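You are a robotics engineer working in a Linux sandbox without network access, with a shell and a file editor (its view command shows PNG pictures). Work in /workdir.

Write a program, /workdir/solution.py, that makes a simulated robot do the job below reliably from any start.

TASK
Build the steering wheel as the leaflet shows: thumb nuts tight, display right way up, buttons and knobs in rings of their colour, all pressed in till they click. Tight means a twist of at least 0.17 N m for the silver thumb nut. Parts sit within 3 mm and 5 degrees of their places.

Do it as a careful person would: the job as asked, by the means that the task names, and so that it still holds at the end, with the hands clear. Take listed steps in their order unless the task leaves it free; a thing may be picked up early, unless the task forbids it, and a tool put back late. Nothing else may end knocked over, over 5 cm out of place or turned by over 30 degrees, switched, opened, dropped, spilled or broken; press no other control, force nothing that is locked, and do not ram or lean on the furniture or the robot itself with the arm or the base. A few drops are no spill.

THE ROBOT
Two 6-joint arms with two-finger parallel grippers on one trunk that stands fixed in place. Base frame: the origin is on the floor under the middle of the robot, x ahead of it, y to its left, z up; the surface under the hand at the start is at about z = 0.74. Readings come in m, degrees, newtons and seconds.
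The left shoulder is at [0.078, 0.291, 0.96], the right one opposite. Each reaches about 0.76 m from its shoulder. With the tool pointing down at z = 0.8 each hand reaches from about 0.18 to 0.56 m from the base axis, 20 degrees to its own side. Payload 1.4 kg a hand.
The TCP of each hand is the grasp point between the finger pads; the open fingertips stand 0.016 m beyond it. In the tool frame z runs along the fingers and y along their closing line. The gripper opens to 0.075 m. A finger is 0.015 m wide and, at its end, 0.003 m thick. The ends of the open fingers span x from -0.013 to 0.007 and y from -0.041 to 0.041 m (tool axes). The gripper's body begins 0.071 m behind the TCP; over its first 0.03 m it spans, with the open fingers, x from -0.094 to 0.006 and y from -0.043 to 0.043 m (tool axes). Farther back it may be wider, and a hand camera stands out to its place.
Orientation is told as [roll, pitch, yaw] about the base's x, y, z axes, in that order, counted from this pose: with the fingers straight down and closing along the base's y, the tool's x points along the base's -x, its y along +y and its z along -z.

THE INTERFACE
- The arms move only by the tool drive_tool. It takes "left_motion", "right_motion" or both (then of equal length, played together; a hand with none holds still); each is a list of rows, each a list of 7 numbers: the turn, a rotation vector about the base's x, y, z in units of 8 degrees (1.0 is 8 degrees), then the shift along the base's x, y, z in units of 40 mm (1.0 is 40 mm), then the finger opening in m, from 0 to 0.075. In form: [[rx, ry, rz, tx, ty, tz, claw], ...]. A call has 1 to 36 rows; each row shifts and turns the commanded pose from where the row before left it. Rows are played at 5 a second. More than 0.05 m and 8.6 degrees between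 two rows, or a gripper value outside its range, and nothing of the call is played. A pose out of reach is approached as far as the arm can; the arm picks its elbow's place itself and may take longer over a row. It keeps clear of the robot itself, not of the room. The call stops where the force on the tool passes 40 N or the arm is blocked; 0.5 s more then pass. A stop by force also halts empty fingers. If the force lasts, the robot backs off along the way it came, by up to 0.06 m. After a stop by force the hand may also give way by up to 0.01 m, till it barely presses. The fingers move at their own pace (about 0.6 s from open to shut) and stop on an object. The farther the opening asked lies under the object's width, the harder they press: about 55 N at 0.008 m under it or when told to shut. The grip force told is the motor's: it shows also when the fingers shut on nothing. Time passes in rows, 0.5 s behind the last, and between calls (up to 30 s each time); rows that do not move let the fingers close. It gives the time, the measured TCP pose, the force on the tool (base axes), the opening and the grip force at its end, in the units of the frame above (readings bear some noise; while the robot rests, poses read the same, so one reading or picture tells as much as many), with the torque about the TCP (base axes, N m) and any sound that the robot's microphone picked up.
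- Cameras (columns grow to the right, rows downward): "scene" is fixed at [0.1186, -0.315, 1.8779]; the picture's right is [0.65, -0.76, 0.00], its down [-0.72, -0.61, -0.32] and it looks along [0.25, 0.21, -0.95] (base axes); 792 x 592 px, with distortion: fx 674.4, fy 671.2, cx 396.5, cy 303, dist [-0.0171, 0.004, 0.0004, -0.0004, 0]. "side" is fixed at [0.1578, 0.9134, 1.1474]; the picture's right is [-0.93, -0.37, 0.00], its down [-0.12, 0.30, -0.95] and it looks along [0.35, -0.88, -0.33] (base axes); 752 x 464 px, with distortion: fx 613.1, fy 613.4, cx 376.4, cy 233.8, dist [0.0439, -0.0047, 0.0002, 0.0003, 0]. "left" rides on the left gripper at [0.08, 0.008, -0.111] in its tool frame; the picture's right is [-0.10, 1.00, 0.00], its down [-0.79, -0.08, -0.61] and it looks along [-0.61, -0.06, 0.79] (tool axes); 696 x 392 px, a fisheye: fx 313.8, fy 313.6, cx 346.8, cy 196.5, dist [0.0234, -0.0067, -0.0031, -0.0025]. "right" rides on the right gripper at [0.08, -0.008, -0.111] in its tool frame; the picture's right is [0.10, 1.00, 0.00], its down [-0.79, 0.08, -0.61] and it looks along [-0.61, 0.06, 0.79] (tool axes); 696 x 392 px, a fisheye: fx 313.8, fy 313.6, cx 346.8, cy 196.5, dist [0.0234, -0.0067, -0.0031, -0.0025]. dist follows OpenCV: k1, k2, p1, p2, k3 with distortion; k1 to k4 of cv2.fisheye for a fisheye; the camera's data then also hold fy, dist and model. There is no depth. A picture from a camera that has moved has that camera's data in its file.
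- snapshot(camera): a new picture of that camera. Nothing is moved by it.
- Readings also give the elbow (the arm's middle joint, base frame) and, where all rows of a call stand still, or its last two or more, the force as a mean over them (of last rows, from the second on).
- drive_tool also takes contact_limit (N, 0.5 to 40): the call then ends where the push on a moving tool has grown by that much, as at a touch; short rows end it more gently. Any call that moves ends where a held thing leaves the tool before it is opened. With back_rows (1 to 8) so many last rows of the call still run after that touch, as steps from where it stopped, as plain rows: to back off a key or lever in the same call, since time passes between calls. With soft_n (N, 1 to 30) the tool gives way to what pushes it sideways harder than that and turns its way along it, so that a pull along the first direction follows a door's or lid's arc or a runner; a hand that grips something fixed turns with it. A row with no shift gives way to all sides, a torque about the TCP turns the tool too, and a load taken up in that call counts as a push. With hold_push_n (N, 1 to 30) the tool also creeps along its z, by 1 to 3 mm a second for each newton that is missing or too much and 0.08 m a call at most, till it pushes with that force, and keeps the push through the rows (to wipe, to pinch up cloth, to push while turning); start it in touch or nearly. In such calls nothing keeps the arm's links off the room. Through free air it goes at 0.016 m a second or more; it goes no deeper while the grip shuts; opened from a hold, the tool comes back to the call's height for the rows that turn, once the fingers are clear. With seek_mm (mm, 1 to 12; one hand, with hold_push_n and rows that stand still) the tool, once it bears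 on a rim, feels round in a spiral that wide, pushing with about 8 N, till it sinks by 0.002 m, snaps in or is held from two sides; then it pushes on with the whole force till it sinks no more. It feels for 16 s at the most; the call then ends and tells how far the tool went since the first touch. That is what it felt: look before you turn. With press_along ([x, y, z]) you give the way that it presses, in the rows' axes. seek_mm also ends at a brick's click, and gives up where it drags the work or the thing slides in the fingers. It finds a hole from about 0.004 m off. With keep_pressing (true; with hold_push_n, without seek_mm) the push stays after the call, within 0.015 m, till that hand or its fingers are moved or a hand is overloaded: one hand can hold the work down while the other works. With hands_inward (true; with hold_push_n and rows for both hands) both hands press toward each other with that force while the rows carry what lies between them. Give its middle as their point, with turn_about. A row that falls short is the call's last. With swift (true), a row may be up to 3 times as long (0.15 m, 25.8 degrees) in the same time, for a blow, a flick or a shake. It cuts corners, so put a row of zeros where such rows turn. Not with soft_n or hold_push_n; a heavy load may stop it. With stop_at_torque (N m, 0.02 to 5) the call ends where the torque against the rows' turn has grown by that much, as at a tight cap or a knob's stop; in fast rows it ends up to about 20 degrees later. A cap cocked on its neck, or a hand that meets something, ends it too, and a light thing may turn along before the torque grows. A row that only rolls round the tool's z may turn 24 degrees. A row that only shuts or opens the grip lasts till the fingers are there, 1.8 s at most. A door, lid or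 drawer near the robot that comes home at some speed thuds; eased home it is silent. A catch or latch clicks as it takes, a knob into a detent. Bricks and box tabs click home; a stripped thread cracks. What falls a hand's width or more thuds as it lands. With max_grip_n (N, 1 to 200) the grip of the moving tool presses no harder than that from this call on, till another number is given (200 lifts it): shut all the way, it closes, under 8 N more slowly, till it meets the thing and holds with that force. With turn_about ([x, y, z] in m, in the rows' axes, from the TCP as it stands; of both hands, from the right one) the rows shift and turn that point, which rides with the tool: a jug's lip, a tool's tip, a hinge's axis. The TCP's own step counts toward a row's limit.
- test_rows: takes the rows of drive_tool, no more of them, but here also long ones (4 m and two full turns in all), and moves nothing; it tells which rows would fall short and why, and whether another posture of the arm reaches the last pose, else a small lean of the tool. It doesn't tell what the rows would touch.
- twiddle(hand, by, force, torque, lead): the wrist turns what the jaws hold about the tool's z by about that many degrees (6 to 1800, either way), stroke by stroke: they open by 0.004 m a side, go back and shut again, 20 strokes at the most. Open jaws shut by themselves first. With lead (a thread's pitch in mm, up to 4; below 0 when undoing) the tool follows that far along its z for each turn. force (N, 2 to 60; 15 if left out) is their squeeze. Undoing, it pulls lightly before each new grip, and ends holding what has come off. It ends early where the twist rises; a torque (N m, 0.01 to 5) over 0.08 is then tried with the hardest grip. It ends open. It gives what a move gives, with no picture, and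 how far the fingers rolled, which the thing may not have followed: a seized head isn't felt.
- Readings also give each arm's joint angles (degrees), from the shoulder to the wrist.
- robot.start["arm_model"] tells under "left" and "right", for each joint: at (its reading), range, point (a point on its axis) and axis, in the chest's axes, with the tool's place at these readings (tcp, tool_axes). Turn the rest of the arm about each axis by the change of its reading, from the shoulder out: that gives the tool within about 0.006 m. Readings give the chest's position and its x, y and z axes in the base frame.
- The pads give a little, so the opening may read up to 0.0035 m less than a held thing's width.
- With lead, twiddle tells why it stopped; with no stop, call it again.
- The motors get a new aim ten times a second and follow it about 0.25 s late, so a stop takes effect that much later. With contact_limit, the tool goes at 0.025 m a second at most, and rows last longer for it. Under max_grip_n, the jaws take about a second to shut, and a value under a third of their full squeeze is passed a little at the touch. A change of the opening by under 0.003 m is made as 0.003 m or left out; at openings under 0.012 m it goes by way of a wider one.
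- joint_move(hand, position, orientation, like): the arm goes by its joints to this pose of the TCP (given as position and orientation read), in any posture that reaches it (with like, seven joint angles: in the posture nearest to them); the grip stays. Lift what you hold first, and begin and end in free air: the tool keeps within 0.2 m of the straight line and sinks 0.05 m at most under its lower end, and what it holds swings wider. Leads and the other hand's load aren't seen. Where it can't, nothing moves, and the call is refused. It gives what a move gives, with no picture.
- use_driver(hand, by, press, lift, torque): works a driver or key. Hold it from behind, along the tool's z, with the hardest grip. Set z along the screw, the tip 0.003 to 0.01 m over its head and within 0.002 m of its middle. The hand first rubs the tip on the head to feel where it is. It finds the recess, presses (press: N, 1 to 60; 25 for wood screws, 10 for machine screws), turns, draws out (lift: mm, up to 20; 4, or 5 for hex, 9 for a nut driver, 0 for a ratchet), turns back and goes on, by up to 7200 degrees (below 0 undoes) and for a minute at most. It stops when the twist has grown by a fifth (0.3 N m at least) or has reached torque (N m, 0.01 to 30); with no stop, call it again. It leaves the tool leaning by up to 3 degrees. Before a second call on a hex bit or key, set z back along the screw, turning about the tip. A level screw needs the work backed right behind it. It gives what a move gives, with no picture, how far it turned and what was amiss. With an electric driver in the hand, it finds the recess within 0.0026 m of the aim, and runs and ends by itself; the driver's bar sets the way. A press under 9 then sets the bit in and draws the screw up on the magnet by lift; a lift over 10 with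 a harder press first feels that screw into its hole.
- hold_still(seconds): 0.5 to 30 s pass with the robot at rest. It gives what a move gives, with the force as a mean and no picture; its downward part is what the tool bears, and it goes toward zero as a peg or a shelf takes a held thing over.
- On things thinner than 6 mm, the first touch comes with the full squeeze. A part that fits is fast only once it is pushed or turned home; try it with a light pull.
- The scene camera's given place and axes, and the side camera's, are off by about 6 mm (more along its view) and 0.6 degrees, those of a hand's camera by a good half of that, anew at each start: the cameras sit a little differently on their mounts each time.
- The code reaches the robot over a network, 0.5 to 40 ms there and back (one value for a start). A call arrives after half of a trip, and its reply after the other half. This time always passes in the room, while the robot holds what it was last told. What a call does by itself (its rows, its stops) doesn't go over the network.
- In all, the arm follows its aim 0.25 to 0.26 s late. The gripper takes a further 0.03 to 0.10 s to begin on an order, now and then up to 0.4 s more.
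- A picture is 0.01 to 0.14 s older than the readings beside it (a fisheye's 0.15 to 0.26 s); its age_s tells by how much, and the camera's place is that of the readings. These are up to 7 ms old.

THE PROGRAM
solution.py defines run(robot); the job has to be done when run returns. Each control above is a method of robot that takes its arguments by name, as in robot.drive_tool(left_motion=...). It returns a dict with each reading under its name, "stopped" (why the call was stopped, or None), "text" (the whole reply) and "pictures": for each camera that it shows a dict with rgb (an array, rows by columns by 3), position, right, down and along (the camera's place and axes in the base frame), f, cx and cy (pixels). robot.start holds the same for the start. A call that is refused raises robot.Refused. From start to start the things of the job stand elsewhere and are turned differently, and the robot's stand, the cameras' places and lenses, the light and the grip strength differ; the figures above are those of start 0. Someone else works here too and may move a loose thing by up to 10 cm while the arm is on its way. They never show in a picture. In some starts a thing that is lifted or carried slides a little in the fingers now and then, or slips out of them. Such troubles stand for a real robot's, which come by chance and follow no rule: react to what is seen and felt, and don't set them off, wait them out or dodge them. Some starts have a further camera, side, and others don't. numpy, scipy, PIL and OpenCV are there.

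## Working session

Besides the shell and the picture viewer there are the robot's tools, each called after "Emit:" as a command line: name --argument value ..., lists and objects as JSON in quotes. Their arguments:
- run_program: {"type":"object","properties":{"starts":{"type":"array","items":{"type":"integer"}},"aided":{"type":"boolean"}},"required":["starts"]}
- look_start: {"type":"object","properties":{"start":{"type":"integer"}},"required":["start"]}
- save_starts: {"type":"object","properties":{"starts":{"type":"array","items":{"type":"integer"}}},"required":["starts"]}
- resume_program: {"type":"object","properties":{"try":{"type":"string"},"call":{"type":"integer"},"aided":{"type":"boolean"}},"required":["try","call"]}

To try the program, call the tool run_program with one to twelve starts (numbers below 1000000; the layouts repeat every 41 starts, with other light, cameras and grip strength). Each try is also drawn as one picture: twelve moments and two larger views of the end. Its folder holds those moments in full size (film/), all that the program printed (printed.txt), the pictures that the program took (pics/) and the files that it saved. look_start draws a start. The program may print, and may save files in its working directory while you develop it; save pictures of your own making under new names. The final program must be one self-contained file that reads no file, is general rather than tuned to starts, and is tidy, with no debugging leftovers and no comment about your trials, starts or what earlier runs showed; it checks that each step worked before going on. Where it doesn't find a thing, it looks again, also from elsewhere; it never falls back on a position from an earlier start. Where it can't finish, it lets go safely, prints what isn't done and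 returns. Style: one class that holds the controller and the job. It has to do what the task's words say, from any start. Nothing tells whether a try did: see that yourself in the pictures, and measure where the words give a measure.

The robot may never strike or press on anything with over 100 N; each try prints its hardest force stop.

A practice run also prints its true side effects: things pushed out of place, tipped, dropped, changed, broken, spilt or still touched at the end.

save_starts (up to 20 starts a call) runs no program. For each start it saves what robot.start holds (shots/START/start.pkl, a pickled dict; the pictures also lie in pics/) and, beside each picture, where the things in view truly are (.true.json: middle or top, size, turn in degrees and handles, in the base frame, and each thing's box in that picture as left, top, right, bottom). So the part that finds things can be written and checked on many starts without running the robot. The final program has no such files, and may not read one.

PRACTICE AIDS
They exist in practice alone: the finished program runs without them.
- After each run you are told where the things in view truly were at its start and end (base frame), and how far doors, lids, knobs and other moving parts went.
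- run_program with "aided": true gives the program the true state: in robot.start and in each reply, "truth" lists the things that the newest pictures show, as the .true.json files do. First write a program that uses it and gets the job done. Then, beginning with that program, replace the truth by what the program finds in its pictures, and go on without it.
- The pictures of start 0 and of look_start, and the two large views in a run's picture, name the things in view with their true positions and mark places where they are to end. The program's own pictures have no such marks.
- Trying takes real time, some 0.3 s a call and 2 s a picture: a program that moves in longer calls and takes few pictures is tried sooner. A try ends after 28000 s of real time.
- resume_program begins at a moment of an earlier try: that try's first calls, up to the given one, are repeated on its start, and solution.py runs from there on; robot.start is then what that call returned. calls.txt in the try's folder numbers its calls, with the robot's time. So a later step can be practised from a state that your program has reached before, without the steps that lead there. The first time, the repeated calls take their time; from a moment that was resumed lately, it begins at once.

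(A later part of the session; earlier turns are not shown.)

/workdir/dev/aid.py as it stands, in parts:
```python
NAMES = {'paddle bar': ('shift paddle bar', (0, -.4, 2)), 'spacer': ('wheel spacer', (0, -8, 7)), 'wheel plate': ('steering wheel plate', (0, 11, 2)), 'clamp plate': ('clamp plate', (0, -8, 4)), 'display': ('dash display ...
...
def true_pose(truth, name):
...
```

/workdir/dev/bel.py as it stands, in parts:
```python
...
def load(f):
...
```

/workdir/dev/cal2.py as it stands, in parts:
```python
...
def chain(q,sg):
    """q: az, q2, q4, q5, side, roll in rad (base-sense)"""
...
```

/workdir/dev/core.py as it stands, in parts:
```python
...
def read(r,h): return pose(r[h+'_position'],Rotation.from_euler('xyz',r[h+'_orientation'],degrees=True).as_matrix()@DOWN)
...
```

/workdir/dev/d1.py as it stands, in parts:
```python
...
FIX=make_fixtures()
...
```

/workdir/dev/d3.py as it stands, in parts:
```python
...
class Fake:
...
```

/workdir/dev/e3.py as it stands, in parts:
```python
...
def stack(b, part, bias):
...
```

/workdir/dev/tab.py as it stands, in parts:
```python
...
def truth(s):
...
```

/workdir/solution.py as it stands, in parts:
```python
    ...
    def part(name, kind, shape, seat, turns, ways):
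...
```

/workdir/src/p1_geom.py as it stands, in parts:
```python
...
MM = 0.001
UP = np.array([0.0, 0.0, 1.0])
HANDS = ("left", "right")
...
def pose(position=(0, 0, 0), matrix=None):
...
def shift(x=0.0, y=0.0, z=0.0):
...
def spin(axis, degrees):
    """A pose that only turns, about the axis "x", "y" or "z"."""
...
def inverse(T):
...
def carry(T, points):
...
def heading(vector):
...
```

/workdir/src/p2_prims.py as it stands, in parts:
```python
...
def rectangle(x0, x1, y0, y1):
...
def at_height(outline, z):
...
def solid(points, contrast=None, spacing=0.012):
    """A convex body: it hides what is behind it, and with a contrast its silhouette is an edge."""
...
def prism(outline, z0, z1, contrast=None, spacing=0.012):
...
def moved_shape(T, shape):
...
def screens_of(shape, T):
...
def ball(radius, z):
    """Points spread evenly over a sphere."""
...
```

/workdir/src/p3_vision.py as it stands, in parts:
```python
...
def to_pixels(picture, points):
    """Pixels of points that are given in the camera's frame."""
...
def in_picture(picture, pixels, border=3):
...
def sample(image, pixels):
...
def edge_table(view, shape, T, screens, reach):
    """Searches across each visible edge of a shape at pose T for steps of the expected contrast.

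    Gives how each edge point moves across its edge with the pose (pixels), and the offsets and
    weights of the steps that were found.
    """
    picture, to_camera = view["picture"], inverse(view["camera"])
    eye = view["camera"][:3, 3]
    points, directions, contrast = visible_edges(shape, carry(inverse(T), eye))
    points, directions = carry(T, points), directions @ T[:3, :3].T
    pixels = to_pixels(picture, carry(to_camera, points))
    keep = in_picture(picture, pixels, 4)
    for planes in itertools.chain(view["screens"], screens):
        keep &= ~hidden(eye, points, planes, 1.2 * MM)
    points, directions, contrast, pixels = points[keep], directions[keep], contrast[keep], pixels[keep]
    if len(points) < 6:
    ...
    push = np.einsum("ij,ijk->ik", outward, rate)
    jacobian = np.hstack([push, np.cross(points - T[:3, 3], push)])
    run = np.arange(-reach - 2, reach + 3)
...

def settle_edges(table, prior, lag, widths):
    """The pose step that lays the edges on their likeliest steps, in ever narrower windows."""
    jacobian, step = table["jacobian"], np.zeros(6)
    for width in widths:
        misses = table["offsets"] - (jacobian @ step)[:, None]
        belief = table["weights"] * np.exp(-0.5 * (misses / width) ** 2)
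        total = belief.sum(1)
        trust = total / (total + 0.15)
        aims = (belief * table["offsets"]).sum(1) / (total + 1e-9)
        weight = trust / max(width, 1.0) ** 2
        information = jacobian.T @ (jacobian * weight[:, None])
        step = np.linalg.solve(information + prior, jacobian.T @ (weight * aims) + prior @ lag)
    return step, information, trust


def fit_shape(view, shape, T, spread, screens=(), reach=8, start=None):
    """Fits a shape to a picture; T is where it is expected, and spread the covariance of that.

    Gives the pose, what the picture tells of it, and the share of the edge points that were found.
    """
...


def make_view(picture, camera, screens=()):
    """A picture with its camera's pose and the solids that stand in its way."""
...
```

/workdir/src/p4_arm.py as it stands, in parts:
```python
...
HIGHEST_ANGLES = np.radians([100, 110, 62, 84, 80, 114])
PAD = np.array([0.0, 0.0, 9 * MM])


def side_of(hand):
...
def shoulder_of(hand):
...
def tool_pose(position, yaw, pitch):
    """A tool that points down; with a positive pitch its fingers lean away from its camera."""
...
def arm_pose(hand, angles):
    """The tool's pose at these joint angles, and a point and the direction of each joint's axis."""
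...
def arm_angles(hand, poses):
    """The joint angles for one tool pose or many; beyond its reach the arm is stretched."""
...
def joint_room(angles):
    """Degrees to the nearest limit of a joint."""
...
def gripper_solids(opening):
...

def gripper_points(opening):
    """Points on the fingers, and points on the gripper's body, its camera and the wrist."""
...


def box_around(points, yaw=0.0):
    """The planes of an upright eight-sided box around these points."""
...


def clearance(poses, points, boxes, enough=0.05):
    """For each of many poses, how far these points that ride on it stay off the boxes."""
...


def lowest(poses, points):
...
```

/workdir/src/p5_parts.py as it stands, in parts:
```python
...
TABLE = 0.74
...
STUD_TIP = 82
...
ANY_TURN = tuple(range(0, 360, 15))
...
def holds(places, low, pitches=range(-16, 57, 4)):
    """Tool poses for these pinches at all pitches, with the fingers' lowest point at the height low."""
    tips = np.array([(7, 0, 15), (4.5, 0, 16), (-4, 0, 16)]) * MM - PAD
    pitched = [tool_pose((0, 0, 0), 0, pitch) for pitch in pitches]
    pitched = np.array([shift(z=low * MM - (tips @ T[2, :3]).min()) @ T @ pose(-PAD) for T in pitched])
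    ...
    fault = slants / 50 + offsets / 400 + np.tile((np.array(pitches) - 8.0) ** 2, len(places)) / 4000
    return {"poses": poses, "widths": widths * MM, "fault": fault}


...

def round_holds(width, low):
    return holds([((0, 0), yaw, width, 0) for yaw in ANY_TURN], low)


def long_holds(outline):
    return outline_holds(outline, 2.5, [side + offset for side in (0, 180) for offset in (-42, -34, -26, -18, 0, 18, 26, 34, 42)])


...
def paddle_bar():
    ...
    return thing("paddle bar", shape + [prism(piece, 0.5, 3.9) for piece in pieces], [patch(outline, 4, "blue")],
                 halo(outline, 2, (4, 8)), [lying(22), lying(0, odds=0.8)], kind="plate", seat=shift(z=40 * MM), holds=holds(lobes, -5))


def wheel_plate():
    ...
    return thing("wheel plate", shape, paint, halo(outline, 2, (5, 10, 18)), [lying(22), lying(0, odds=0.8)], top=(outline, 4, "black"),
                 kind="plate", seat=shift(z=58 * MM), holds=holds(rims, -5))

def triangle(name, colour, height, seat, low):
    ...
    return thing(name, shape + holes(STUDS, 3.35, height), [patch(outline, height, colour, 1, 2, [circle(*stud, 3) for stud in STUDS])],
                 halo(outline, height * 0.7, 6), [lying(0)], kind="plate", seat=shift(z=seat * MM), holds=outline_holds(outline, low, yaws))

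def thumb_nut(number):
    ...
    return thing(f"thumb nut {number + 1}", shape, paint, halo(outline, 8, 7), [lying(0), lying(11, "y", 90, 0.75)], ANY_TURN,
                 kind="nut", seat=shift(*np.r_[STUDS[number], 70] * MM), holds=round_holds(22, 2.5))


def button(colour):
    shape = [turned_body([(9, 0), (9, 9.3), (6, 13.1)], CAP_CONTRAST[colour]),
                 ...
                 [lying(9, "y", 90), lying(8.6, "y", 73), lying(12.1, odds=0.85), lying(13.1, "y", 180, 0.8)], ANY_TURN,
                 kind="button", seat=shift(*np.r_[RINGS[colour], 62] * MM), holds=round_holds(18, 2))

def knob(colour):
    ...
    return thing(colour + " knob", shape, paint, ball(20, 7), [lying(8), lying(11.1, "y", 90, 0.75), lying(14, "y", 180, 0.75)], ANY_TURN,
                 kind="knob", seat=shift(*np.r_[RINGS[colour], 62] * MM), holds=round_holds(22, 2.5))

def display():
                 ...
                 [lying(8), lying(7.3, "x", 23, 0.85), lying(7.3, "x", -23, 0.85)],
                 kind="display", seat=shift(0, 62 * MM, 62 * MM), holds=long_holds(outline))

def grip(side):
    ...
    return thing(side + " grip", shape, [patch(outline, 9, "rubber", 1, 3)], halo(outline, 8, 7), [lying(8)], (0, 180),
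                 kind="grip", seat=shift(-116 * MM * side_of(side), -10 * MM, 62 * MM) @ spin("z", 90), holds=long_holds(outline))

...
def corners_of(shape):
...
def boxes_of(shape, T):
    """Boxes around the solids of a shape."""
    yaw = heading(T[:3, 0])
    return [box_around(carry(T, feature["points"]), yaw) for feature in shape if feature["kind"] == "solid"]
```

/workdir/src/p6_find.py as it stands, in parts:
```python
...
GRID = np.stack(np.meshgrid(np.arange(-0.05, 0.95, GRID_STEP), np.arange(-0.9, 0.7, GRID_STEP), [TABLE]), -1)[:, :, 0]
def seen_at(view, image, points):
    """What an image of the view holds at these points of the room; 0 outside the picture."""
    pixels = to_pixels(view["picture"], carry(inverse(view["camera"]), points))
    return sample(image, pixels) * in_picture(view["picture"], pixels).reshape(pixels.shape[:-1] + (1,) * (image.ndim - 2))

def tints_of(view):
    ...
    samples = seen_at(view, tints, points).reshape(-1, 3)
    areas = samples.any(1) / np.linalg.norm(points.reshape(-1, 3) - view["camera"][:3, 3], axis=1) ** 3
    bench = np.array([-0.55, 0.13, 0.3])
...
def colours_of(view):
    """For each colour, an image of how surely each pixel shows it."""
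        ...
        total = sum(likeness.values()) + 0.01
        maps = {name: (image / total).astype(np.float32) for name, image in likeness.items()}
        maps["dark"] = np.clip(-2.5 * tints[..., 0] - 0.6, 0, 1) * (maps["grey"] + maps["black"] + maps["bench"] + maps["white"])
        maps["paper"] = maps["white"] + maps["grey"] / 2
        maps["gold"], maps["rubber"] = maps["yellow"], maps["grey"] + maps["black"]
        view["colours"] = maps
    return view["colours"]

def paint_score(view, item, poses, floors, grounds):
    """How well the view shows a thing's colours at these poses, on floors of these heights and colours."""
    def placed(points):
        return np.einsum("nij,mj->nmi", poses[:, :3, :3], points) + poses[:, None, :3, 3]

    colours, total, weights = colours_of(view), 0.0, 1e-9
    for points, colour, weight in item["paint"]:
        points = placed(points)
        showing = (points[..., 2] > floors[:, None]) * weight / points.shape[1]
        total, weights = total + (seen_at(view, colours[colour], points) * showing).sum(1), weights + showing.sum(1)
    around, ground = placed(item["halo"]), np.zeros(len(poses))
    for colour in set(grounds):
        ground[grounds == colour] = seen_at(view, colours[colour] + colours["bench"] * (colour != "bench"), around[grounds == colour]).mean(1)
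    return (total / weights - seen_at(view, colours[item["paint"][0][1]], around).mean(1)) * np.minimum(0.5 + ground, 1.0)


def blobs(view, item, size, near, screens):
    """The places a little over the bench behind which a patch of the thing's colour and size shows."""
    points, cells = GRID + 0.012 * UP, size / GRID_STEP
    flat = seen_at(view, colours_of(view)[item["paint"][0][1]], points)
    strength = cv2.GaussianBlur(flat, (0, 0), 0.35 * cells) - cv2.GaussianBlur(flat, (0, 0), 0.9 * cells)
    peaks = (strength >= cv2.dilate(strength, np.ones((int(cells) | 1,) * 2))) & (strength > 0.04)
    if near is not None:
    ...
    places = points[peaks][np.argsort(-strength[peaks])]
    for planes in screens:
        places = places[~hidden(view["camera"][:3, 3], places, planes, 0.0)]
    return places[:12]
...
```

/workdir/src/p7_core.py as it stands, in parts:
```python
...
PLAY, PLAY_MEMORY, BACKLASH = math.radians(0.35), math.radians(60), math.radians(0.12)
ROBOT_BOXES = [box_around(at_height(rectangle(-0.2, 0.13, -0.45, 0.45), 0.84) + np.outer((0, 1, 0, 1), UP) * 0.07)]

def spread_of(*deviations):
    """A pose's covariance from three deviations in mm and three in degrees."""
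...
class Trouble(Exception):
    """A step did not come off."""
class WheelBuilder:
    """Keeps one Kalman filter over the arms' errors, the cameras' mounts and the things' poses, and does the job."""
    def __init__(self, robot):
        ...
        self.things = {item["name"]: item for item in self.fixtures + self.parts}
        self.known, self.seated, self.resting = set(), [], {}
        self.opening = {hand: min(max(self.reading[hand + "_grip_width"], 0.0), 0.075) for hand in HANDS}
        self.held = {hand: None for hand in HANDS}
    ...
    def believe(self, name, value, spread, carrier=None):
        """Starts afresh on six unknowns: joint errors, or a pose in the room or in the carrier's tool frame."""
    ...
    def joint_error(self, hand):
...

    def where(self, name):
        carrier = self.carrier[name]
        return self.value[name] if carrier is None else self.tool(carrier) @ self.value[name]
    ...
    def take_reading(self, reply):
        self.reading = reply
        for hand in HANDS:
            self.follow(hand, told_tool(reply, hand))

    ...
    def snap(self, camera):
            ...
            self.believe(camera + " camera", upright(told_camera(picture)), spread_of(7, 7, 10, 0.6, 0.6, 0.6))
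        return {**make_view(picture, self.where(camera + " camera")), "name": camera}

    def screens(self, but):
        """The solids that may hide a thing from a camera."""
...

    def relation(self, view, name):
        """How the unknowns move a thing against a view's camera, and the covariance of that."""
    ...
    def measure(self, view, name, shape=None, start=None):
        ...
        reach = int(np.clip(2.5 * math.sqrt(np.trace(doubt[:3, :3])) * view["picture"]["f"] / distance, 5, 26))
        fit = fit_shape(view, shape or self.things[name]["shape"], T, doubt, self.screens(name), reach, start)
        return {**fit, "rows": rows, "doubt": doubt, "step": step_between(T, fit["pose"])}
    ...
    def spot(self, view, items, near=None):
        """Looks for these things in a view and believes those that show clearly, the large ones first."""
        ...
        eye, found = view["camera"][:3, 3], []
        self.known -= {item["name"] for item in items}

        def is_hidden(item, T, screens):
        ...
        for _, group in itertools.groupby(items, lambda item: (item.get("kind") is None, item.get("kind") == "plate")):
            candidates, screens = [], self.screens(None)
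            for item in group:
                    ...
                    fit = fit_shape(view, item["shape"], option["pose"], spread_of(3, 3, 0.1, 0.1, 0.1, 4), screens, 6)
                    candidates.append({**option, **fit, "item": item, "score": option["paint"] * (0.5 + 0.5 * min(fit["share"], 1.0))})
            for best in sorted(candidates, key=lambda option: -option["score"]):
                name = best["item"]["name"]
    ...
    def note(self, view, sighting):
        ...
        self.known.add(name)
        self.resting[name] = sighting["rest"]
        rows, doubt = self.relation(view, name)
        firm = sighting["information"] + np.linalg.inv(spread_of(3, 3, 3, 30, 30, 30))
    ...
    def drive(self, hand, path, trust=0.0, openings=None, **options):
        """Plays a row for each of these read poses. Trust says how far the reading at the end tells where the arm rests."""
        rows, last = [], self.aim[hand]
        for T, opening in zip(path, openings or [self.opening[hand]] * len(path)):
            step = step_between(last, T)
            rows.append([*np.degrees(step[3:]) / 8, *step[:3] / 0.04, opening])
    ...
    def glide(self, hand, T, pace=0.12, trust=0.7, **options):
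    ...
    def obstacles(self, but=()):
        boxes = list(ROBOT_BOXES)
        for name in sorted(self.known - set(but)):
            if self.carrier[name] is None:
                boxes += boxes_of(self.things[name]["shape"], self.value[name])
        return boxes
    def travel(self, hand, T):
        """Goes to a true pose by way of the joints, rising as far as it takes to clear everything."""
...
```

```bash
cd /workdir && python - <<'E'
s=open('src/p3_vision.py').read()
s=s.replace('''    for planes in itertools.chain(view["screens"], screens):
''','''    for planes in screens:
''')
s=s.replace('''    jacobian = np.hstack([push, np.cross(points - T[:3, 3], push)])''','''    jacobian = np.column_stack([push, np.cross(points - T[:3, 3], push), np.ones(len(points))])''')
s=s.replace('''    Gives how each edge point moves across its edge with the pose (pixels), and the offsets and
    weights of the steps that were found.''','''    Gives how each edge point moves across its edge with the pose and with a swelling of all outlines
    (pixels), and the offsets and weights of the steps that were found.''')
a=s.index('def settle_edges'); b=s.index('def fit_shape')
s=s[:a]+'''def settle_edges(table, prior, lag, widths):
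    """The pose step that lays the edges on their likeliest steps, in ever narrower windows."""
    jacobian, step = table["jacobian"], np.zeros(7)
    swelling = np.diag([0, 0, 0, 0, 0, 0, 1.0])
    for width in widths:
        misses = table["offsets"] - (jacobian @ step)[:, None]
        belief = table["weights"] * np.exp(-0.5 * (misses / width) ** 2)
        total = belief.sum(1)
        trust = total / (total + 0.15)
        aims = (belief * table["offsets"]).sum(1) / (total + 1e-9)
        weight = trust / max(width, 1.0) ** 2
        information = jacobian.T @ (jacobian * weight[:, None]) + swelling
        step = np.linalg.solve(information + np.pad(prior, (0, 1)), jacobian.T @ (weight * aims) + np.r_[prior @ lag, 0])
    information = information[:6, :6] - np.outer(information[:6, 6], information[6, :6]) / information[6, 6]
    return step[:6], information, trust


'''+s[b:]
a=s.index('def make_view')
s=s[:a]+'''def make_view(picture, camera, solids=()):
    """A picture with its camera's pose, and a mask of the pixels that these solids leave open."""
    image = np.asarray(picture["rgb"], np.float32) / 255
    mask = in_picture(picture, np.stack(np.indices(image.shape[:2])[::-1], -1)).astype(np.float32)
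    for body in solids:
        corners = carry(inverse(camera), body["points"])
        points = np.linspace(corners[:, None], corners[None], 6).reshape(-1, 3)
        if (points[:, 2] > 0.02).any():
            pixels = to_pixels(picture, points[points[:, 2] > 0.02])
            cv2.fillConvexPoly(mask, cv2.convexHull(np.clip(pixels, -5000, 5000).round().astype(np.int32)), 0)
    return {"picture": picture, "camera": camera, "open": mask, "image": cv2.GaussianBlur(image, (0, 0), 0.6)}
'''
open('src/p3_vision.py','w').write(s)

s=open('src/p4_arm.py').read()
s=s.replace('''def gripper_points(''','''def link_solids(axes):
    """The upper arm, the forearm and the wrist, from the joints' axes."""
    joints = [axes[index][0] / MM for index in (1, 2, 3, 4)]
    return [solid(np.concatenate([ball(50, 0)[::3] / MM + end for end in ends])) for ends in zip(joints, joints[1:])]


def gripper_points(''')
a=s.index('def box_around'); b=s.index('def clearance')
s=s[:a]+'''def box_around(points, yaw=0.0, faces=()):
    """The planes of an eight-sided column up to the top of these points, cut by further faces."""
    angles = np.radians(yaw + 45 * np.arange(8))
    normals = np.array([*np.stack([np.cos(angles), np.sin(angles), np.zeros(8)], 1), UP, *faces])
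    return {"planes": np.column_stack([normals, -(points @ normals.T).max(0)]), "middle": points.mean(0),
            "size": np.linalg.norm(points - points.mean(0), axis=1).max()}


'''+s[b:]
open('src/p4_arm.py','w').write(s)

s=open('src/p5_parts.py').read()
s=s.replace('''    yaw = heading(T[:3, 0])
    return [box_around(carry(T, feature["points"]), yaw) for feature in shape if feature["kind"] == "solid"]''','''    yaw, faces = heading(T[:3, 1]), [T[:3, 2]] * int(0.1 < T[2, 2] < 0.99)
    return [box_around(carry(T, feature["points"]), yaw, faces) for feature in shape if feature["kind"] == "solid"]''')
a=s.index('def round_holds'); b=s.index('def long_holds')
s=s[:a]+'''def round_holds(radius, height, low):
    """Ways to hold a round part that stands, and one that lies with its x downward; the steepest of these can seat it."""
    ways = holds([((0, 0), yaw, 2 * radius, 0) for yaw in ANY_TURN], low)
    for yaw, pitch in [(0, pitch) for pitch in range(54, 111, 4)] + [(180, -pitch) for pitch in range(46, 103, 4)]:
        T = tool_pose((0, 0, 0), yaw, pitch)
        tips, pad = carry(T, FINGER_TIPS), carry(T, PAD)
        z = max(height / 2 * MM - pad[2], 1.2 * MM - tips[:, 2].min()) if 0 < pitch < 78 else height / 2 * MM - pad[2]
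        more = {"poses": shift(x=(radius - 1.2) * MM - tips[:, 0].max(), z=z) @ T, "widths": 2 * radius * MM,
                "fault": 0.3 + (abs(pitch) - 64) ** 2 / 4000 * (0 < pitch < 78), "lying": True}
        ways = {key: np.concatenate([ways[key], [more[key]]]) for key in ways}
    return ways


'''+s[b:]
s=s.replace('''    tips = np.array([(7, 0, 15), (4.5, 0, 16), (-4, 0, 16)]) * MM - PAD
''','''    tips = FINGER_TIPS - PAD
''')
s=s.replace('''"widths": widths * MM, "fault": fault}''','''"widths": widths * MM, "fault": fault, "lying": np.zeros(len(poses), bool)}''')
s=s.replace('round_holds(22, 2.5))\n\n\ndef button','round_holds(11, 12.5, 2.5))\n\n\ndef button').replace('round_holds(18, 2)','round_holds(9, 9.3, 2)').replace('round_holds(22, 2.5)','round_holds(11, 11.3, 2.5)')
s=s.replace('''kind="button", seat''','''kind="button", depth=12 * MM, seat''').replace('''kind="knob", seat''','''kind="knob", depth=8 * MM, seat''').replace('''kind="display", seat''','''kind="display", depth=8 * MM, seat''').replace('''kind="grip", seat''','''kind="grip", depth=8 * MM, seat''').replace('''kind="nut", seat''','''kind="nut", depth=10 * MM, seat''')
s=s.replace('''kind="plate", seat=shift(z=40 * MM)''','''kind="plate", depth=(STUD_TIP - 40) * MM, seat=shift(z=40 * MM)''').replace('''kind="plate", seat=shift(z=58 * MM)''','''kind="plate", depth=(STUD_TIP - 58) * MM, seat=shift(z=58 * MM)''').replace('''kind="plate", seat=shift(z=seat * MM)''','''kind="plate", depth=(STUD_TIP - seat) * MM, seat=shift(z=seat * MM)''')
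open('src/p5_parts.py','w').write(s)
s=open('src/p4_arm.py').read()
s=s.replace('''PAD = np.array([0.0, 0.0, 9 * MM])
''','''PAD = np.array([0.0, 0.0, 9 * MM])
FINGER_TIPS = np.array([(7, 0, 15), (4.5, 0, 16), (-4, 0, 16)]) * MM
''')
open('src/p4_arm.py','w').write(s)

s=open('src/p6_find.py').read()
s=s.replace('''    return sample(image, pixels) * in_picture(view["picture"], pixels).reshape(pixels.shape[:-1] + (1,) * (image.ndim - 2))''','''    return sample(image, pixels)''')
s=s.replace('''    """What an image of the view holds at these points of the room; 0 outside the picture."""
    pixels = to_pixels(view["picture"], carry(inverse(view["camera"]), points))
    return sample(image, pixels)''','''    """What an image of the view holds at these points of the room."""
    return sample(image, to_pixels(view["picture"], carry(inverse(view["camera"]), points)))''')
s=s.replace('''    areas = samples.any(1) / np''','''    areas = seen_at(view, view["open"], points).ravel() / np''')
s=s.replace('''maps = {name: (image / total).astype(np.float32) for name, image in likeness.items()}''','''maps = {name: (view["open"] * image / total).astype(np.float32) for name, image in likeness.items()}''')
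s=s.replace('''        maps["gold"], maps["rubber"] = maps["yellow"], maps["grey"] + maps["black"]
''','''        maps["rubber"] = maps["grey"] + maps["black"]
        golden = np.clip((cv2.GaussianBlur(tints[..., 1], (0, 0), 1.0) - 0.09) / 0.06, 0, 1) / 2
        maps["gold"], maps["yellow"] = maps["yellow"] * (0.5 + golden), maps["yellow"] * (1 - golden)
''')
a=s.index('def paint_score'); b=s.index('def blobs')
s=s[:a]+'''def paint_score(view, item, poses, floors, grounds):
    """How well a view shows a thing's colours at these poses, on floors of these heights and colours."""
    def project(points):
        points = np.einsum("nij,mj->nmi", poses[:, :3, :3], points) + poses[:, None, :3, 3]
        return to_pixels(view["picture"], carry(inverse(view["camera"]), points)), points[..., 2] > floors[:, None]

    colours, matching, seen, whole = colours_of(view), 0.0, 1e-6, 1e-6
    for points, colour, weight in item["paint"]:
        pixels, showing = project(points)
        weights = showing * weight / len(points)
        matching += (sample(colours[colour], pixels) * weights).sum(1)
        seen, whole = seen + (sample(view["open"], pixels) * weights).sum(1), whole + weights.sum(1)
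    pixels, _ = project(item["halo"])
    around, ground = sample(view["open"], pixels).sum(1) + 1e-6, sample(colours["bench"], pixels).sum(1)
    for colour in set(grounds) - {"bench"}:
        ground += sample(colours[colour], pixels).sum(1) * (grounds == colour)
    spill = sample(colours[item["paint"][0][1]], pixels).sum(1) / around
    in_sight = np.minimum(np.minimum(seen / whole, around / pixels.shape[1]) / 0.55, 1.0)
    return (matching / seen - spill) * np.minimum(0.5 + ground / around, 1.0) * in_sight ** 0.7


'''+s[b:]
open('src/p6_find.py','w').write(s)
E
python - <<'E'
s=open('/workdir/src/p7_core.py').read()
s=s.replace('''ROBOT_BOXES = [box_around(at_height(rectangle(-0.2, 0.13, -0.45, 0.45), 0.84) + np.outer((0, 1, 0, 1), UP) * 0.07)]''','''ROBOT_BOX = box_around(at_height(rectangle(-0.2, 0.13, -0.45, 0.45), 0.91))''')
s=s.replace('boxes = list(ROBOT_BOXES)','boxes = [ROBOT_BOX] + self.blocks')
s=s.replace('''        self.known, self.seated, self.resting = set(), [], {}
''','''        self.known, self.seated, self.inspected, self.blocks = set(), [], set(), []
        self.bare, self.parked, self.clicks = np.zeros(GRID.shape[:2], bool), set(), 0
''')
s=s.replace('''        self.resting[name] = sighting["rest"]
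''','')
s=s.replace('''    def where(self, name):
        carrier''','''    def base(self):
        """The thing that the seats are measured from."""
        return "wheel plate" if "wheel plate" in self.seated else "jig"

    def seat_of(self, part):
        return self.value[self.base()] @ inverse(self.things[self.base()].get("seat", np.eye(4))) @ part["seat"]

    def where(self, name):
        if name in self.seated:
            return self.seat_of(self.things[name])
        carrier''')
s=s.replace('''boxes_of(self.things[name]["shape"], self.value[name])''','''boxes_of(self.things[name]["shape"], self.where(name))''')
s=s.replace('''        self.reading = reply
        for hand''','''        self.reading = reply
        self.clicks += "snap" in str(reply.get("heard")) or "click" in str(reply.get("heard"))
        for hand''')
s=s.replace('''        return {**make_view(picture, self.where(camera + " camera")), "name": camera}
''','''        return {**make_view(picture, self.where(camera + " camera"), self.own_solids(camera)), "name": camera}

    def own_solids(self, camera):
        """The parts of the robot that may stand in a camera's way."""
        solids = []
        for hand in HANDS:
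            tool, axes = arm_pose(hand, self.angles[hand] + self.joint_error(hand))
            solids += moved_shape(tool, gripper_solids(self.reading[hand + "_grip_width"]))
            if hand != camera:
                solids += link_solids(axes) + moved_shape(tool, [prism(rectangle(-94, 103, -45, 45), -190, -90)])
        return solids
''')
a=s.index('    def screens('); b=s.index('    def relation')
s=s[:a]+'''    def screens(self, view, but=None):
        """The planes of the solids that may hide a thing from a view's camera."""
        found = [] if but == view["name"] + " fingers" else [body["planes"] for body in self.own_solids(view["name"])]
        for name in sorted(self.known - {but}):
            found += screens_of(self.things[name]["shape"], self.where(name))
        return found

'''+s[b:]
s=s.replace('self.screens(name)','self.screens(view, name)').replace('self.screens(None)','self.screens(view)')
s=s.replace('''        self.known -= {item["name"] for item in items}
''','''        before = {item["name"]: self.where(item["name"])[:3, 3] for item in items if item["name"] in self.value}
        self.known -= {item["name"] for item in items}
''')
s=s.replace('''                    candidates.append({**option, **fit, "item": item, "score": option["paint"] * (0.5 + 0.5 * min(fit["share"], 1.0))})
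            for best in sorted(candidates, key=lambda option: -option["score"]):''','''                    score = option["paint"] * (0.5 + 0.5 * min(fit["share"], 1.0))
                    stayed = np.linalg.norm(fit["pose"][:3, 3] - before.get(item["name"], 0.0)) < 0.025
                    candidates.append({**option, **fit, "item": item, "score": score, "rank": score * (1.2 if stayed else 1.0)})
            for best in sorted(candidates, key=lambda option: -option["rank"]):''')
s=s.replace('''        rows, last = [], self.aim[hand]
''','''        rows, last = [], self.aim[hand]
        self.parked.discard(hand)
''')
open('/workdir/src/p7_core.py','w').write(s)
E
cd /workdir/dev && time python d3.py 12 16 | cut -c1-330
```

```text
1 survey [-6. 13.] missing ['gold knob'] BAD []
13 survey [ 3. -3.] missing [] BAD []
26 survey [-2.  4.] missing [] BAD []
38 survey [4. 7.] missing [] BAD []
12 scene [18. -5.] missing ['paddle ba', 'spacer', 'wheel pla', 'clamp pla', 'thumb nut', 'white but', 'orange bu', 'purple kn'] BAD []
13 scene [ 3. -3.] missing ['paddle ba'] BAD []
14 scene [-3.  9.] missing ['paddle ba', 'wheel pla', 'yellow bu', 'green but'] BAD ['display 0.81 [11  0  0  0] r0 t0']
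15 scene [11. 13.] missing ['paddle ba', 'spacer', 'wheel pla', 'gold knob'] BAD []
real	0m47.060s
user	1m29.385s
sys	0m0.671s
```

```bash
cd /workdir && cat runs/01[2356]_start0/printed.txt | grep -a -E "reply" | cut -c1-330 | sed 's/^\[[0-9]*\]//' | grep -v "TOUCH *$" | sed 's/[0-9]\+\(\.[0-9]*\)\?/#/g' | sort | uniq -c | sort -rn | head -14; grep -a -v "see " runs/016_start0/printed.txt | sed -n 1,34p | cut -c1-200
```

```text
      6    reply twiddle  {'fingers rolled': #, 'strokes': #}
      2    reply twiddle the twist at the wrist rose to the torque asked for {'fingers rolled': #, 'strokes': #}
      2    reply drive_tool  {'the right tool went since the first touch': [#, #, -#]}
      1    reply drive_tool stopped in row # (right hand): the torque grew by the amount asked; the commanded pose is now the measured one 
      1    reply drive_tool stopped in row # (right hand): it sank and bears again, or is held from two sides; the commanded pose is now the measured one {'the right tool went since the first touch': [-#, #, -#]}
      1    reply drive_tool stopped in row # (right hand): it sank and bears again, or is held from two sides; the commanded pose is now the measured one {'the right tool went since the first touch': [#, -#, -#], 'heard': 'snap'}
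      1    reply drive_tool stopped in row # (right hand): it sank and bears again, or is held from two sides; the commanded pose is now the measured one {'the right tool went since the first touch': [#, #, -#]}
      1    reply drive_tool stopped in row # (left hand): it sank and bears again, or is held from two sides; the commanded pose is now the measured one {'the left tool went since the first touch': [#, -#, -#]}
      1    reply drive_tool  {'the right tool went since the first touch': [#, -#, #]}
      1    reply drive_tool  {'the right tool went since the first touch': [#, #, #]}
      1    reply drive_tool  {'the left tool went since the first touch': [-#, #, -#]}
      1    reply drive_tool  {'heard': 'snap'}
[198]   slow miss [-0.  -0.  -2.2 -0.1 -0.   0.8] [-0.3 -0.2 -0.5] [0.0, -0.02, -0.01]
[198] ==== blue button right 1.2632126596440456 [   1.3   -1.3   18.6 -225.    12.     0. ]
[201]   slow miss [-0.6  0.1  0.9  0.1  0.3  0.8] [-0.1 -0.2  0.5] [-0.03, 0.02, 0.01]
[203]   slow miss [-0.3 -0.1  0.9 -0.  -0.1  0.4] [ 0.5 -0.6  0.4] [-0.01, 0.05, 0.03]
[204]   slow miss [-1.2 -1.6  0.3  0.1  0.1 -0.3] [ 0.5 -0.8  3.1] [-0.06, 0.01, 0.06]
[205] width 0.0171 0.018000000000000002 54.9 [-1.1 -1.8  4.4]
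[206]   slow miss [ 0.7  1.7 -4.4  0.1 -0.1 -0.1] [-0.1 -0.1 -1. ] [0.0, -0.01, 0.01]
[209] off [-1.9 -2.3 51.8 -0.9  0.2 -0.3] true [ 521.  -109.   853.5 -105.     2. ]
[210]   slow miss [ 0.6 -0.8  0.1 -0.5  0.1 -0.3] [ 1.4  0.5 -0.7] [-0.02, 0.05, -0.01]
[211] off [ 0.1 -0.5 28.9 -0.5 -0.1 -0. ] true [ 524.  -107.   831.5 -105.     2. ]
[212]   slow miss [ 0.6  0.7  2.8 -0.4 -0.3 -0. ] [-0.8 -1.4  0.4] [-0.03, 0.04, -0.02]
[213] off [ 2.   0.3 25.4 -0.4 -0.6  0.2] true [ 525.  -107.   827.5 -105.     1. ]
[214]   slow miss [-0.3 -0.6 -0.9  0.1 -0.   0. ] [0.4 0.6 0.3] [-0.01, 0.0, 0.02]
[215]   reply drive_tool stopped in row 9 (right hand): TOUCH 
[215]   slow miss [-0.2 -0.6  3.4  0.1 -0.   0. ] [ 1.  -0.5  3.1] [0.02, -0.04, 0.0]
[216] off [ 0.5  0.2  0.9  0.1 -0.1  0.1] true [ 524.  -107.   803.5 -105.     1. ]
[217]   reply drive_tool  {'the right tool went since the first touch': [0.0004, 0.0001, -0.0002]}
[217] seek [-1.5 -0.4  8.5]
[217] took 17.400000000000034
[218] off [ 0.4  0.1  0.5 -0.3  1.7 -0.8] true [ 524.  -107.   802.5 -106.     3. ]
[219]   reply drive_tool  {'heard': 'snap'}
[219] push 20 [-1.9  0.  16.3] [0.0, -0.35, 0.03] 1.8999999999999773 [-0.7 -0.4 -2.5 -0.2  1.7 -0.7]
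[220] push 30 [-3.9 -0.1 26.2] [-0.12, -0.31, -0.01] 1.6999999999999886 [-2.2 -1.2 -5.9 -0.3  1.9 -0.6]
[221] off [ 0.2  0.2 -0.6 -0.2  1.5 -0.5] true [ 523.  -107.   802.5 -106.     1. ]
[222]   slow miss [-0.5 -0.3 -0.2  0.1  0.1  0. ] [-4.2 -0.5 28.5] [-0.14, -0.21, 0.04]
[224]   slow miss [ 10.7   5.7 -19.5   1.   -2.4   0.2] [-3.4 -1.4 -0.1] [0.04, 0.0, -0.01]
[225] placed [-0.3 -0.2  0.9  0.   0.  -0.1] [ 523.  -107.   802.5 -106.     0. ]
[226] CHECKPOINT
[226] ==== purple knob right 1.2701805787392912 [-0.5 -1.8 19.1 75.  12.   0. ]
[229]   slow miss [ 1.7  0.6 -2.7  0.1  0.2  0.8] [-0.1  0.   1.4] [0.03, 0.04, 0.03]
[231]   slow miss [-0.3  1.  -1.6  0.3 -0.1  0.2] [0.  0.4 1. ] [0.03, 0.0, 0.06]
[232]   slow miss [-0.2 -0.6 -0.2 -0.   0.1 -0.3] [-0.4  0.2  0.5] [0.04, 0.02, -0.01]
[233] width 0.0207 0.022 55.2 [-0.8  0.4  1.9]
[234]   slow miss [-0.6 -0.8 -5.1 -0.2  0.1 -0.2] [-0.2  1.7 -1.3] [0.0, -0.01, 0.01]
```

```bash
cd /workdir && cat > src/p8_job.py <<'E'

    def park(self, hand):
        if hand not in self.parked:
            self.travel(hand, tool_pose((0.17, 0.54 * side_of(hand), 0.98), 70 * side_of(hand), 0))
            self.parked.add(hand)

    def rise(self, hand, height, pace=0.4):
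        self.glide(hand, shift(z=height) @ self.tool(hand), pace)

    def push(self, hand, force, rows=6, **options):
        """Presses straight down with this force."""
        return self.drive(hand, [self.aim[hand]] * rows, 1.0, hold_push_n=force, press_along=[0, 0, -1], **options)

    # ------------------------------------------------------------ planning

    def ease(self, hand, poses, openings, boxes):
        """How easily the hand takes each of these poses: 1 with room to spare, below 0 not at all."""
        error = self.joint_error(hand)
        room = np.minimum(*(joint_room(arm_angles(hand, shift(z=rise) @ poses) - error) for rise in (0.0, 0.03)))
        result = np.minimum(room / 16, 1.0)
        sizes = np.round(np.broadcast_to(openings, len(poses)) / 0.004)
        for size in np.unique(sizes[result > 0]):
            chosen = (result > 0) & (sizes == size)
            fingers, body = gripper_points(min(size * 0.004, 0.075))
            finger_gap = clearance(shift(z=3 * MM) @ poses[chosen], fingers, boxes, 0.005)
            finger_gap = np.minimum(finger_gap, lowest(poses[chosen], fingers) - TABLE + 3 * MM)
            body_gap = np.minimum(clearance(poses[chosen], body, boxes, 0.016), lowest(poses[chosen], body) - TABLE)
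            result[chosen] = np.minimum.reduce([result[chosen], finger_gap / 0.004, body_gap / 0.015])
        return result

    def costs(self, hand, part, places, ways, spare):
        """What it costs to hold a part at each place in each of these ways, with the fingers open by spare more."""
        poses = (places[:, None] @ ways["poses"]).reshape(-1, 4, 4)
        ease = self.ease(hand, poses, np.tile(ways["widths"] + spare, len(places)), self.obstacles([part["name"]]))
        cost = 1.5 * (1 - ease) ** 2 + 0.06 * abs(arm_angles(hand, poses)[:, 5]) + np.where(ease > 0.1, 0.0, np.inf)
        return cost.reshape(len(places), -1)

    def resting_costs(self, hand, part, places, ways):
        """The same where the part rests; a round part that lies is held in other ways than one that stands."""
        lies = (part["turns"] is ANY_TURN) & (abs(places[:, 2, 2]) < 0.7)
        return np.where(lies[:, None] == ways["lying"], self.costs(hand, part, places, ways, 0.013) + ways["fault"], np.inf)

    def free_places(self, part, T):
        """Poses on bare bench, in reach, in which a part that rests at T may be laid down."""
        rest = max(part["rests"], key=lambda rest: rest[2, :3] @ T[2, :3] - abs(rest[2, 3]))
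        size = np.linalg.norm(corners_of(part["shape"])[:, :2], axis=1).max()
        room = cv2.distanceTransform(self.bare.astype(np.uint8), cv2.DIST_L2, 5)[::8, ::8].ravel() * GRID_STEP - size
        points = GRID[::8, ::8].reshape(-1, 3)
        spots = np.array([pose(point) for point in points])
        room = np.minimum(room, clearance(spots, np.zeros((1, 3)), self.obstacles([part["name"]]), 0.3) - size)
        reach = np.min([abs(np.linalg.norm((points - shoulder_of(hand))[:, :2], axis=1) - 0.33) for hand in HANDS], axis=0)
        merit = np.where((room > 0.015) & (reach < 0.25), np.minimum(room, 0.045) - reach / 10, -np.inf)
        chosen = []
        while len(chosen) < 24 and merit.max() > -np.inf:
            chosen.append(spots[merit.argmax()])
            merit[np.linalg.norm(points - chosen[-1][:3, 3], axis=1) < 0.06] = -np.inf
        yaws = (0,) if part["turns"] is ANY_TURN and abs(rest[2, 2]) > 0.99 else range(0, 360, 20)
        return np.array([spot @ spin("z", yaw) @ rest for spot in chosen for yaw in yaws]).reshape(-1, 4, 4)

    def plan(self, part, detour=0.7):
        """The hand and the hold that take a part to its seat, or else to a place from which it is easier to."""
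        T, ways = self.where(part["name"]), part["holds"]
        seats = np.array([self.seat_of(part) @ spin("z", angle) for angle in part["turns"]])
        options = []
        for hand in HANDS:
            taking, seating = self.resting_costs(hand, part, T[None], ways)[0], self.costs(hand, part, seats, ways, 0.008)
            seating[:, ways["poses"][:, 2, 2] > -0.22] = np.inf
            useful = np.zeros(len(taking), bool)
            for cost in (taking, seating.min(0) + ways["fault"], ways["fault"] + 0.3 * abs(np.sin(np.arange(len(taking))))):
                useful[np.argsort(cost)[:40]] = True
            useful |= ways["lying"]
            options.append({"hand": hand, "taking": taking, "onward": seating.min(0), "turn": seating.argmin(0),
                            "place": np.full(len(taking), -1), "useful": useful})
        if min((option["taking"] + option["onward"]).min() for option in options) > detour + 0.4:
            places = self.free_places(part, T)
            for option in options if len(places) else ():
                some = {key: column[option["useful"]] for key, column in ways.items()}
                option["resting"] = np.full((len(places), len(option["useful"])), np.inf)
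                option["resting"][:, option["useful"]] = self.resting_costs(option["hand"], part, places, some)
            for _ in range(2 if len(places) else 0):
                remaining = np.min([(option["resting"] + option["onward"]).min(1) for option in options], axis=0)
                for option in options:
                    by_way_of = option["resting"] - ways["fault"] + remaining[:, None] + detour
                    option["place"] = np.where(by_way_of.min(0) < option["onward"], by_way_of.argmin(0), option["place"])
                    option["onward"] = np.minimum(by_way_of.min(0), option["onward"])
        best = min(options, key=lambda option: (option["taking"] + option["onward"]).min())
        index = (best["taking"] + best["onward"]).argmin()
        if not np.isfinite(best["taking"][index] + best["onward"][index]):
            raise Trouble(f"no hand can bring the {part['name']} to its place")
        return {"hand": best["hand"], "pose": ways["poses"][index], "width": ways["widths"][index], "steep": ways["lying"][index],
                "turn": part["turns"][best["turn"][index]], "cost": best["taking"][index] + best["onward"][index],
                "place": places[best["place"][index]] if best["place"][index] >= 0 else None}
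E
cat > dev/p1.py <<'E'
from d3 import *
def world(s):
    """a builder with everything known: fixtures and grips from pictures, the other parts from the truth"""
    st=pickle.load(open(f'../shots/{s}/start.pkl','rb')); b=WheelBuilder(Fake(st)); 
    import os
    f=f'/tmp/world{s}.pkl'
    if not os.path.exists(f):
        v=b.snap('scene'); b.spot(v,b.fixtures+b.parts); out={n:b.where(n) for n in b.known}
        C=colours_of(v); bench=seen_at(v,C['bench'],GRID)>.5; hid=seen_at(v,v['open'],GRID)<.5
        n,lab,stats,_=cv2.connectedComponentsWithStats(cv2.morphologyEx(bench.astype(np.uint8),cv2.MORPH_OPEN,np.ones((5,5)))); big=np.isin(lab,1+np.flatnonzero(stats[1:,4]>6000))
        hull=np.zeros(bench.shape,np.uint8); cv2.fillConvexPoly(hull,cv2.convexHull(cv2.findNonZero(big.astype(np.uint8))),1)
        pickle.dump((out,hull>0),open(f,'wb'))
    out,b.bare=pickle.load(open(f,'rb')); T=truth(s); L=[t for t in T]
    if 'jig' not in out:
        J={0:(.487,-.043),8:(.44,-.11),12:(.49,-.05),20:(.44,-.14),21:(.44,-.04),24:(.44,.0),33:(.49,-.1),37:(.44,-.1),34:(.49,0)}[s]; out['jig']=shift(*J,TABLE)@spin('z',-90)
    for n,d in (('rack',shift(0,-.198)),('tray',shift(.31,.01)),('leaflet',shift(0,.195)@FIX[3]['rests'][0])): out.setdefault(n,out['jig']@d)
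    for p in b.parts:
        n=p['name']
        if n not in NAMES: continue
        t=[t for t in L if t['name']==NAMES[n][0]][int(n[-1])-1 if 'nut' in n else 0]
        if t['tilt']>30: out[n]=pose(t['centre'])@spin('z',t['yaw']+YAW0)@spin('y',t['tilt'])@shift(z=-.0005)
        else: out[n]=true_pose(L,n)
    b.known=set(out)
    for n,P in out.items(): b.believe(n,P,spread_of(1,1,1,1,1,1))
    return b
YAW0=180
def one(s):
    b=world(s); log=[]
    for p in b.parts:
        n=p['name']
        if n not in b.known: continue
        txt=''
        if 'bar' in n or 'wheel' in n: b.blocks.append(box_around(carry(b.where(n),at_height(rectangle(-.06,.06,-.04,.04),0)),heading(b.where(n)[:3,0])))
        for k in range(4):
            t=time.time()
            try: w=b.plan(p)
            except Trouble: txt+='NONE'; break
            txt+=f"{w['hand'][0]}{w['cost']:.1f}"+('>' if w['place'] is not None else '')
            if w['place'] is None:
                if w['steep']: txt+='s%d'%round(math.degrees(math.acos(-w['pose'][2,2])))
                break
            b.value[n]=w['place']
        if n=='wheel plate': b.value[n]=b.seat_of(p)
        b.seated.append(n); log.append((n,txt))
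    return log
if __name__=='__main__':
    S=list(range(int(sys.argv[1]),int(sys.argv[2]))); R=mp.Pool(2).map(one,S,1)
    for s,l in zip(S,R): print(s,' '.join(f'{n[:3]}:{t}' for n,t in l if '>' in t or 'N' in t or 's' in t or float(t[1:4])>.9))
E
cd dev; python - <<'E'
import pickle,numpy as np
jobs,R=pickle.load(open('/tmp/d3.pkl','rb'))
for rows in R:
    print([(int(r[4][3]),int(r[5]),r[6]) for r in rows if 'button' in r[0] and r[6]>30])
E
```

```text
[(156, 0, 90), (-179, 1, 90), (114, 0, 90), (-177, 1, 73)]
[(18, 0, 90), (-110, 1, 90), (172, 1, 73), (-147, 0, 90), (-178, 1, 90), (158, 0, 90)]
[(25, 0, 90), (155, 0, 90), (-173, 0, 90), (-173, 0, 90), (-174, 1, 73), (-179, 1, 90)]
[(169, 0, 90), (6, 0, 90), (-178, 0, 90), (-173, 1, 90), (173, 1, 73)]
[(-111, 1, 90), (-109, 0, 90), (-165, 0, 73)]
[(-112, 1, 90), (-58, 0, 90), (-153, 0, 90), (-162, 0, 73), (-12, 0, 90), (174, 0, 90)]
[(-170, 0, 90), (-105, 0, 90), (-139, 0, 90)]
[(176, 1, 90), (179, 0, 90), (92, 0, 90), (70, 0, 90), (-176, 1, 73)]
```

```bash
cd /workdir/dev && time python p1.py 0 41 2>&1 | cut -c1-260
```

```text
0 red:l0.4s58 yel:l0.6s66 whi:r1.4>l0.4s66 gre:r1.7>r0.4s62 ora:r1.5>r0.4s58
1 spa:r1.0>r0.1 yel:r1.5>r0.4s54 gre:NONE ora:NONE blu:r0.4s62
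2 spa:r1.1>r0.2 yel:l0.4s58 whi:r0.5s58 gre:l1.2s66 ora:r1.5>r0.4s58 dis:r1.7 lef:r2.8>l0.2 rig:NONE
3 red:NONE yel:l0.4s58 whi:r0.4s66 gre:r1.5>r0.4s62 ora:r1.5>r0.4s58 blu:r1.1s66
4 spa:l3.0>l1.2>l0.3 thu:l1.2 red:NONE yel:l1.1s54 whi:r1.0s54 gre:r1.5>r0.4s62 ora:r0.5s66 blu:l1.0s70 dis:r1.5 rig:r1.7
5 red:r0.4s54 whi:NONE gre:r0.5s66 ora:r1.5>r0.4s58 blu:NONE dis:r1.2 lef:NONE rig:l2.0>r0.1
6 red:NONE yel:NONE whi:r1.4>r0.4s66 gre:l1.5>r0.4s66 ora:r1.4>r0.3s62 blu:l0.6s70 lef:r0.9>l0.1 rig:NONE
7 red:l1.2s66 yel:l1.4>l0.3s66 whi:r0.4s66 ora:r1.4>r0.3s62 blu:r0.4s66 dis:r1.0 lef:r1.1 rig:NONE
8 pad:l1.0 yel:l1.8>l0.4s58 whi:l1.6>r0.4s66 gre:NONE ora:r1.5s58 blu:NONE rig:l1.0
9 yel:l1.1s70 whi:r1.4>r0.3s66 gre:l1.5>r0.4s62 ora:r1.2s54 blu:r0.5s62 lef:NONE rig:NONE
10 spa:r1.1 red:l0.3s66 yel:l1.5>l0.4s66 whi:r0.4s66 blu:l0.4s66 dis:r1.1 lef:r1.9>l0.1 rig:NONE
11 red:r1.2s66 yel:l1.2s74 whi:r1.4>r0.3s66 ora:r1.4>r0.4s66 blu:NONE gol:NONE dis:r2.2>r1.1 lef:NONE
12 red:r0.4s54 yel:l1.4>l0.4s58 whi:r1.4>l0.3s62 ora:r1.5>r0.4s58 blu:r0.4s66
13 cla:NONE red:r0.6s58 yel:r1.4>l0.4s66 whi:r1.4>l0.4s66 gre:l1.4>r0.4s62 ora:r1.5>r0.4s58 blu:r0.4s62 lef:r1.5 rig:r1.1
14 yel:l0.3s66 whi:NONE gre:r1.5>r0.4s62 ora:r1.9>r0.4s58 blu:r1.5>r0.4s66 dis:r1.8>r0.3 rig:NONE
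15 yel:r1.4>l0.4s66 whi:r1.4>l0.4s62 gre:r1.4>r0.3s62 ora:r0.7s66 blu:r0.4s66 dis:r1.2 lef:NONE
16 spa:r1.0>l0.2 red:l0.4s66 yel:NONE whi:l0.5s66 ora:r1.5>r0.4s58 blu:l1.4>l0.4s66 dis:r3.0>l1.6 lef:NONE rig:NONE
17 red:l0.4s62 yel:l0.4s58 whi:r1.4>l0.4s66 gre:l1.5>r0.4s62 ora:r0.5s58 blu:r1.3>r0.3s66 rig:NONE
18 yel:r1.3s74 gre:r1.2s66 ora:r1.3s66 blu:r1.4>r0.3s66 dis:r1.6 rig:NONE
19 spa:r1.3>r0.1 yel:l0.3s66 whi:r0.7s70 gre:l1.3s66 ora:r1.2s66 blu:r1.7>l0.4s66 dis:r2.2>r0.9 lef:NONE
20 cla:NONE yel:l0.4s58 whi:r1.4>r0.3s66 gre:r0.6s62 ora:r0.4s66
21 red:r1.8>r0.4s54 yel:NONE whi:r0.4s66 gre:NONE ora:r1.4s62 blu:l0.8s70 lef:r1.2 rig:l1.1>l0.3
22 red:r1.4>l0.4s66 yel:l1.4>l0.3s66 whi:r0.7s70 gre:r0.4s66 ora:l1.5>r0.4s70 blu:r1.8>r0.4s62
23 red:l1.2s58 yel:l0.7s70 whi:r1.1s62 gre:l1.4>r0.3s62 ora:r0.4s58 blu:r1.3>r0.3s66 dis:r2.0>l0.4 lef:r1.5>l0.1
24 red:NONE yel:NONE whi:r0.9s66 gre:NONE ora:r1.5>r0.4s58 blu:NONE
25 red:l0.8s62 yel:r1.5>r0.5s58 ora:r0.4s58 blu:r1.4>r0.3s66 dis:r1.1
26 red:l1.5>l0.4s66 yel:l1.4>l0.4s70 whi:l0.5s70 gre:l1.4>r0.4s62 ora:r1.5>r0.4s62 blu:l1.4>r0.4s62 dis:r3.6>l1.1 lef:NONE
27 cla:r1.0 red:l0.4s70 yel:l1.5>l0.4s58 ora:r0.4s62 blu:l1.5>r0.3s62 dis:r3.0>r0.4
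28 red:r1.4>r0.4s66 yel:l1.0s62 whi:r1.3>r0.3s66 gre:r0.7s66 ora:r1.5>r0.4s62 blu:l1.6>l0.5s58
29 red:l0.5s66 yel:l1.0s62 whi:r1.4>l0.4s62 gre:l1.4>r0.4s62 ora:r1.5>r0.4s58 dis:r1.2
30 spa:NONE gre:r0.4s66 ora:r0.4s66 dis:r2.4>r1.2
31 cla:r1.0>l0.1 red:l1.4>l0.3s66 yel:l0.3s66 gre:r1.4>r0.3s66 ora:r1.9>r0.3s70 blu:l0.4s66 dis:r2.1>l0.8 lef:NONE rig:NONE
32 yel:r0.5s54 whi:r0.6s70 gre:r1.2s74 ora:r0.4s66 blu:r0.6s70 dis:r1.5 lef:NONE
33 red:l1.4>l0.3s66 yel:l0.5s66 whi:r1.4>l0.4s66 gre:r1.5>r0.4s62 ora:r1.7>r0.3s62 blu:r1.4>r0.3s66 dis:r1.1>r0.3 rig:NONE
34 red:l0.4s58 yel:l1.5>l0.4s58 whi:r0.4s66 gre:r0.5s70 ora:r0.8s66 blu:l0.5s66 lef:NONE
35 red:l0.4s66 yel:l0.4s66 whi:r0.6s70 gre:l1.5s70 ora:r1.4>r0.4s70 dis:r3.3>l1.7 lef:NONE
36 red:l0.8s70 whi:l0.5s70 gre:r1.4>r0.3s62 ora:r0.4s66 rig:NONE
37 red:r1.4>l0.3s66 yel:NONE whi:r1.4>r0.3s66 gre:NONE ora:NONE blu:r2.8>l0.4s58
38 spa:r1.9>r0.2 red:NONE yel:l0.6s70 whi:r0.4s66 gre:l1.5>r0.4s66 ora:r0.4s58 dis:r4.2>r1.1 lef:r1.5
39 spa:r2.6>r0.2 red:l0.4s66 yel:l1.5>l0.4s58 whi:r0.4s66 ora:r1.5>r0.4s58 blu:r1.4>r0.3s66 dis:r3.2>r1.3
40 spa:r1.1>r0.2 yel:l0.4s58 whi:r1.7s66 gre:r1.4>r0.3s70 ora:r0.5s66 blu:r0.7s70 dis:NONE lef:NONE rig:NONE
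real	6m57.182s
user	13m39.248s
sys	0m3.484s
```

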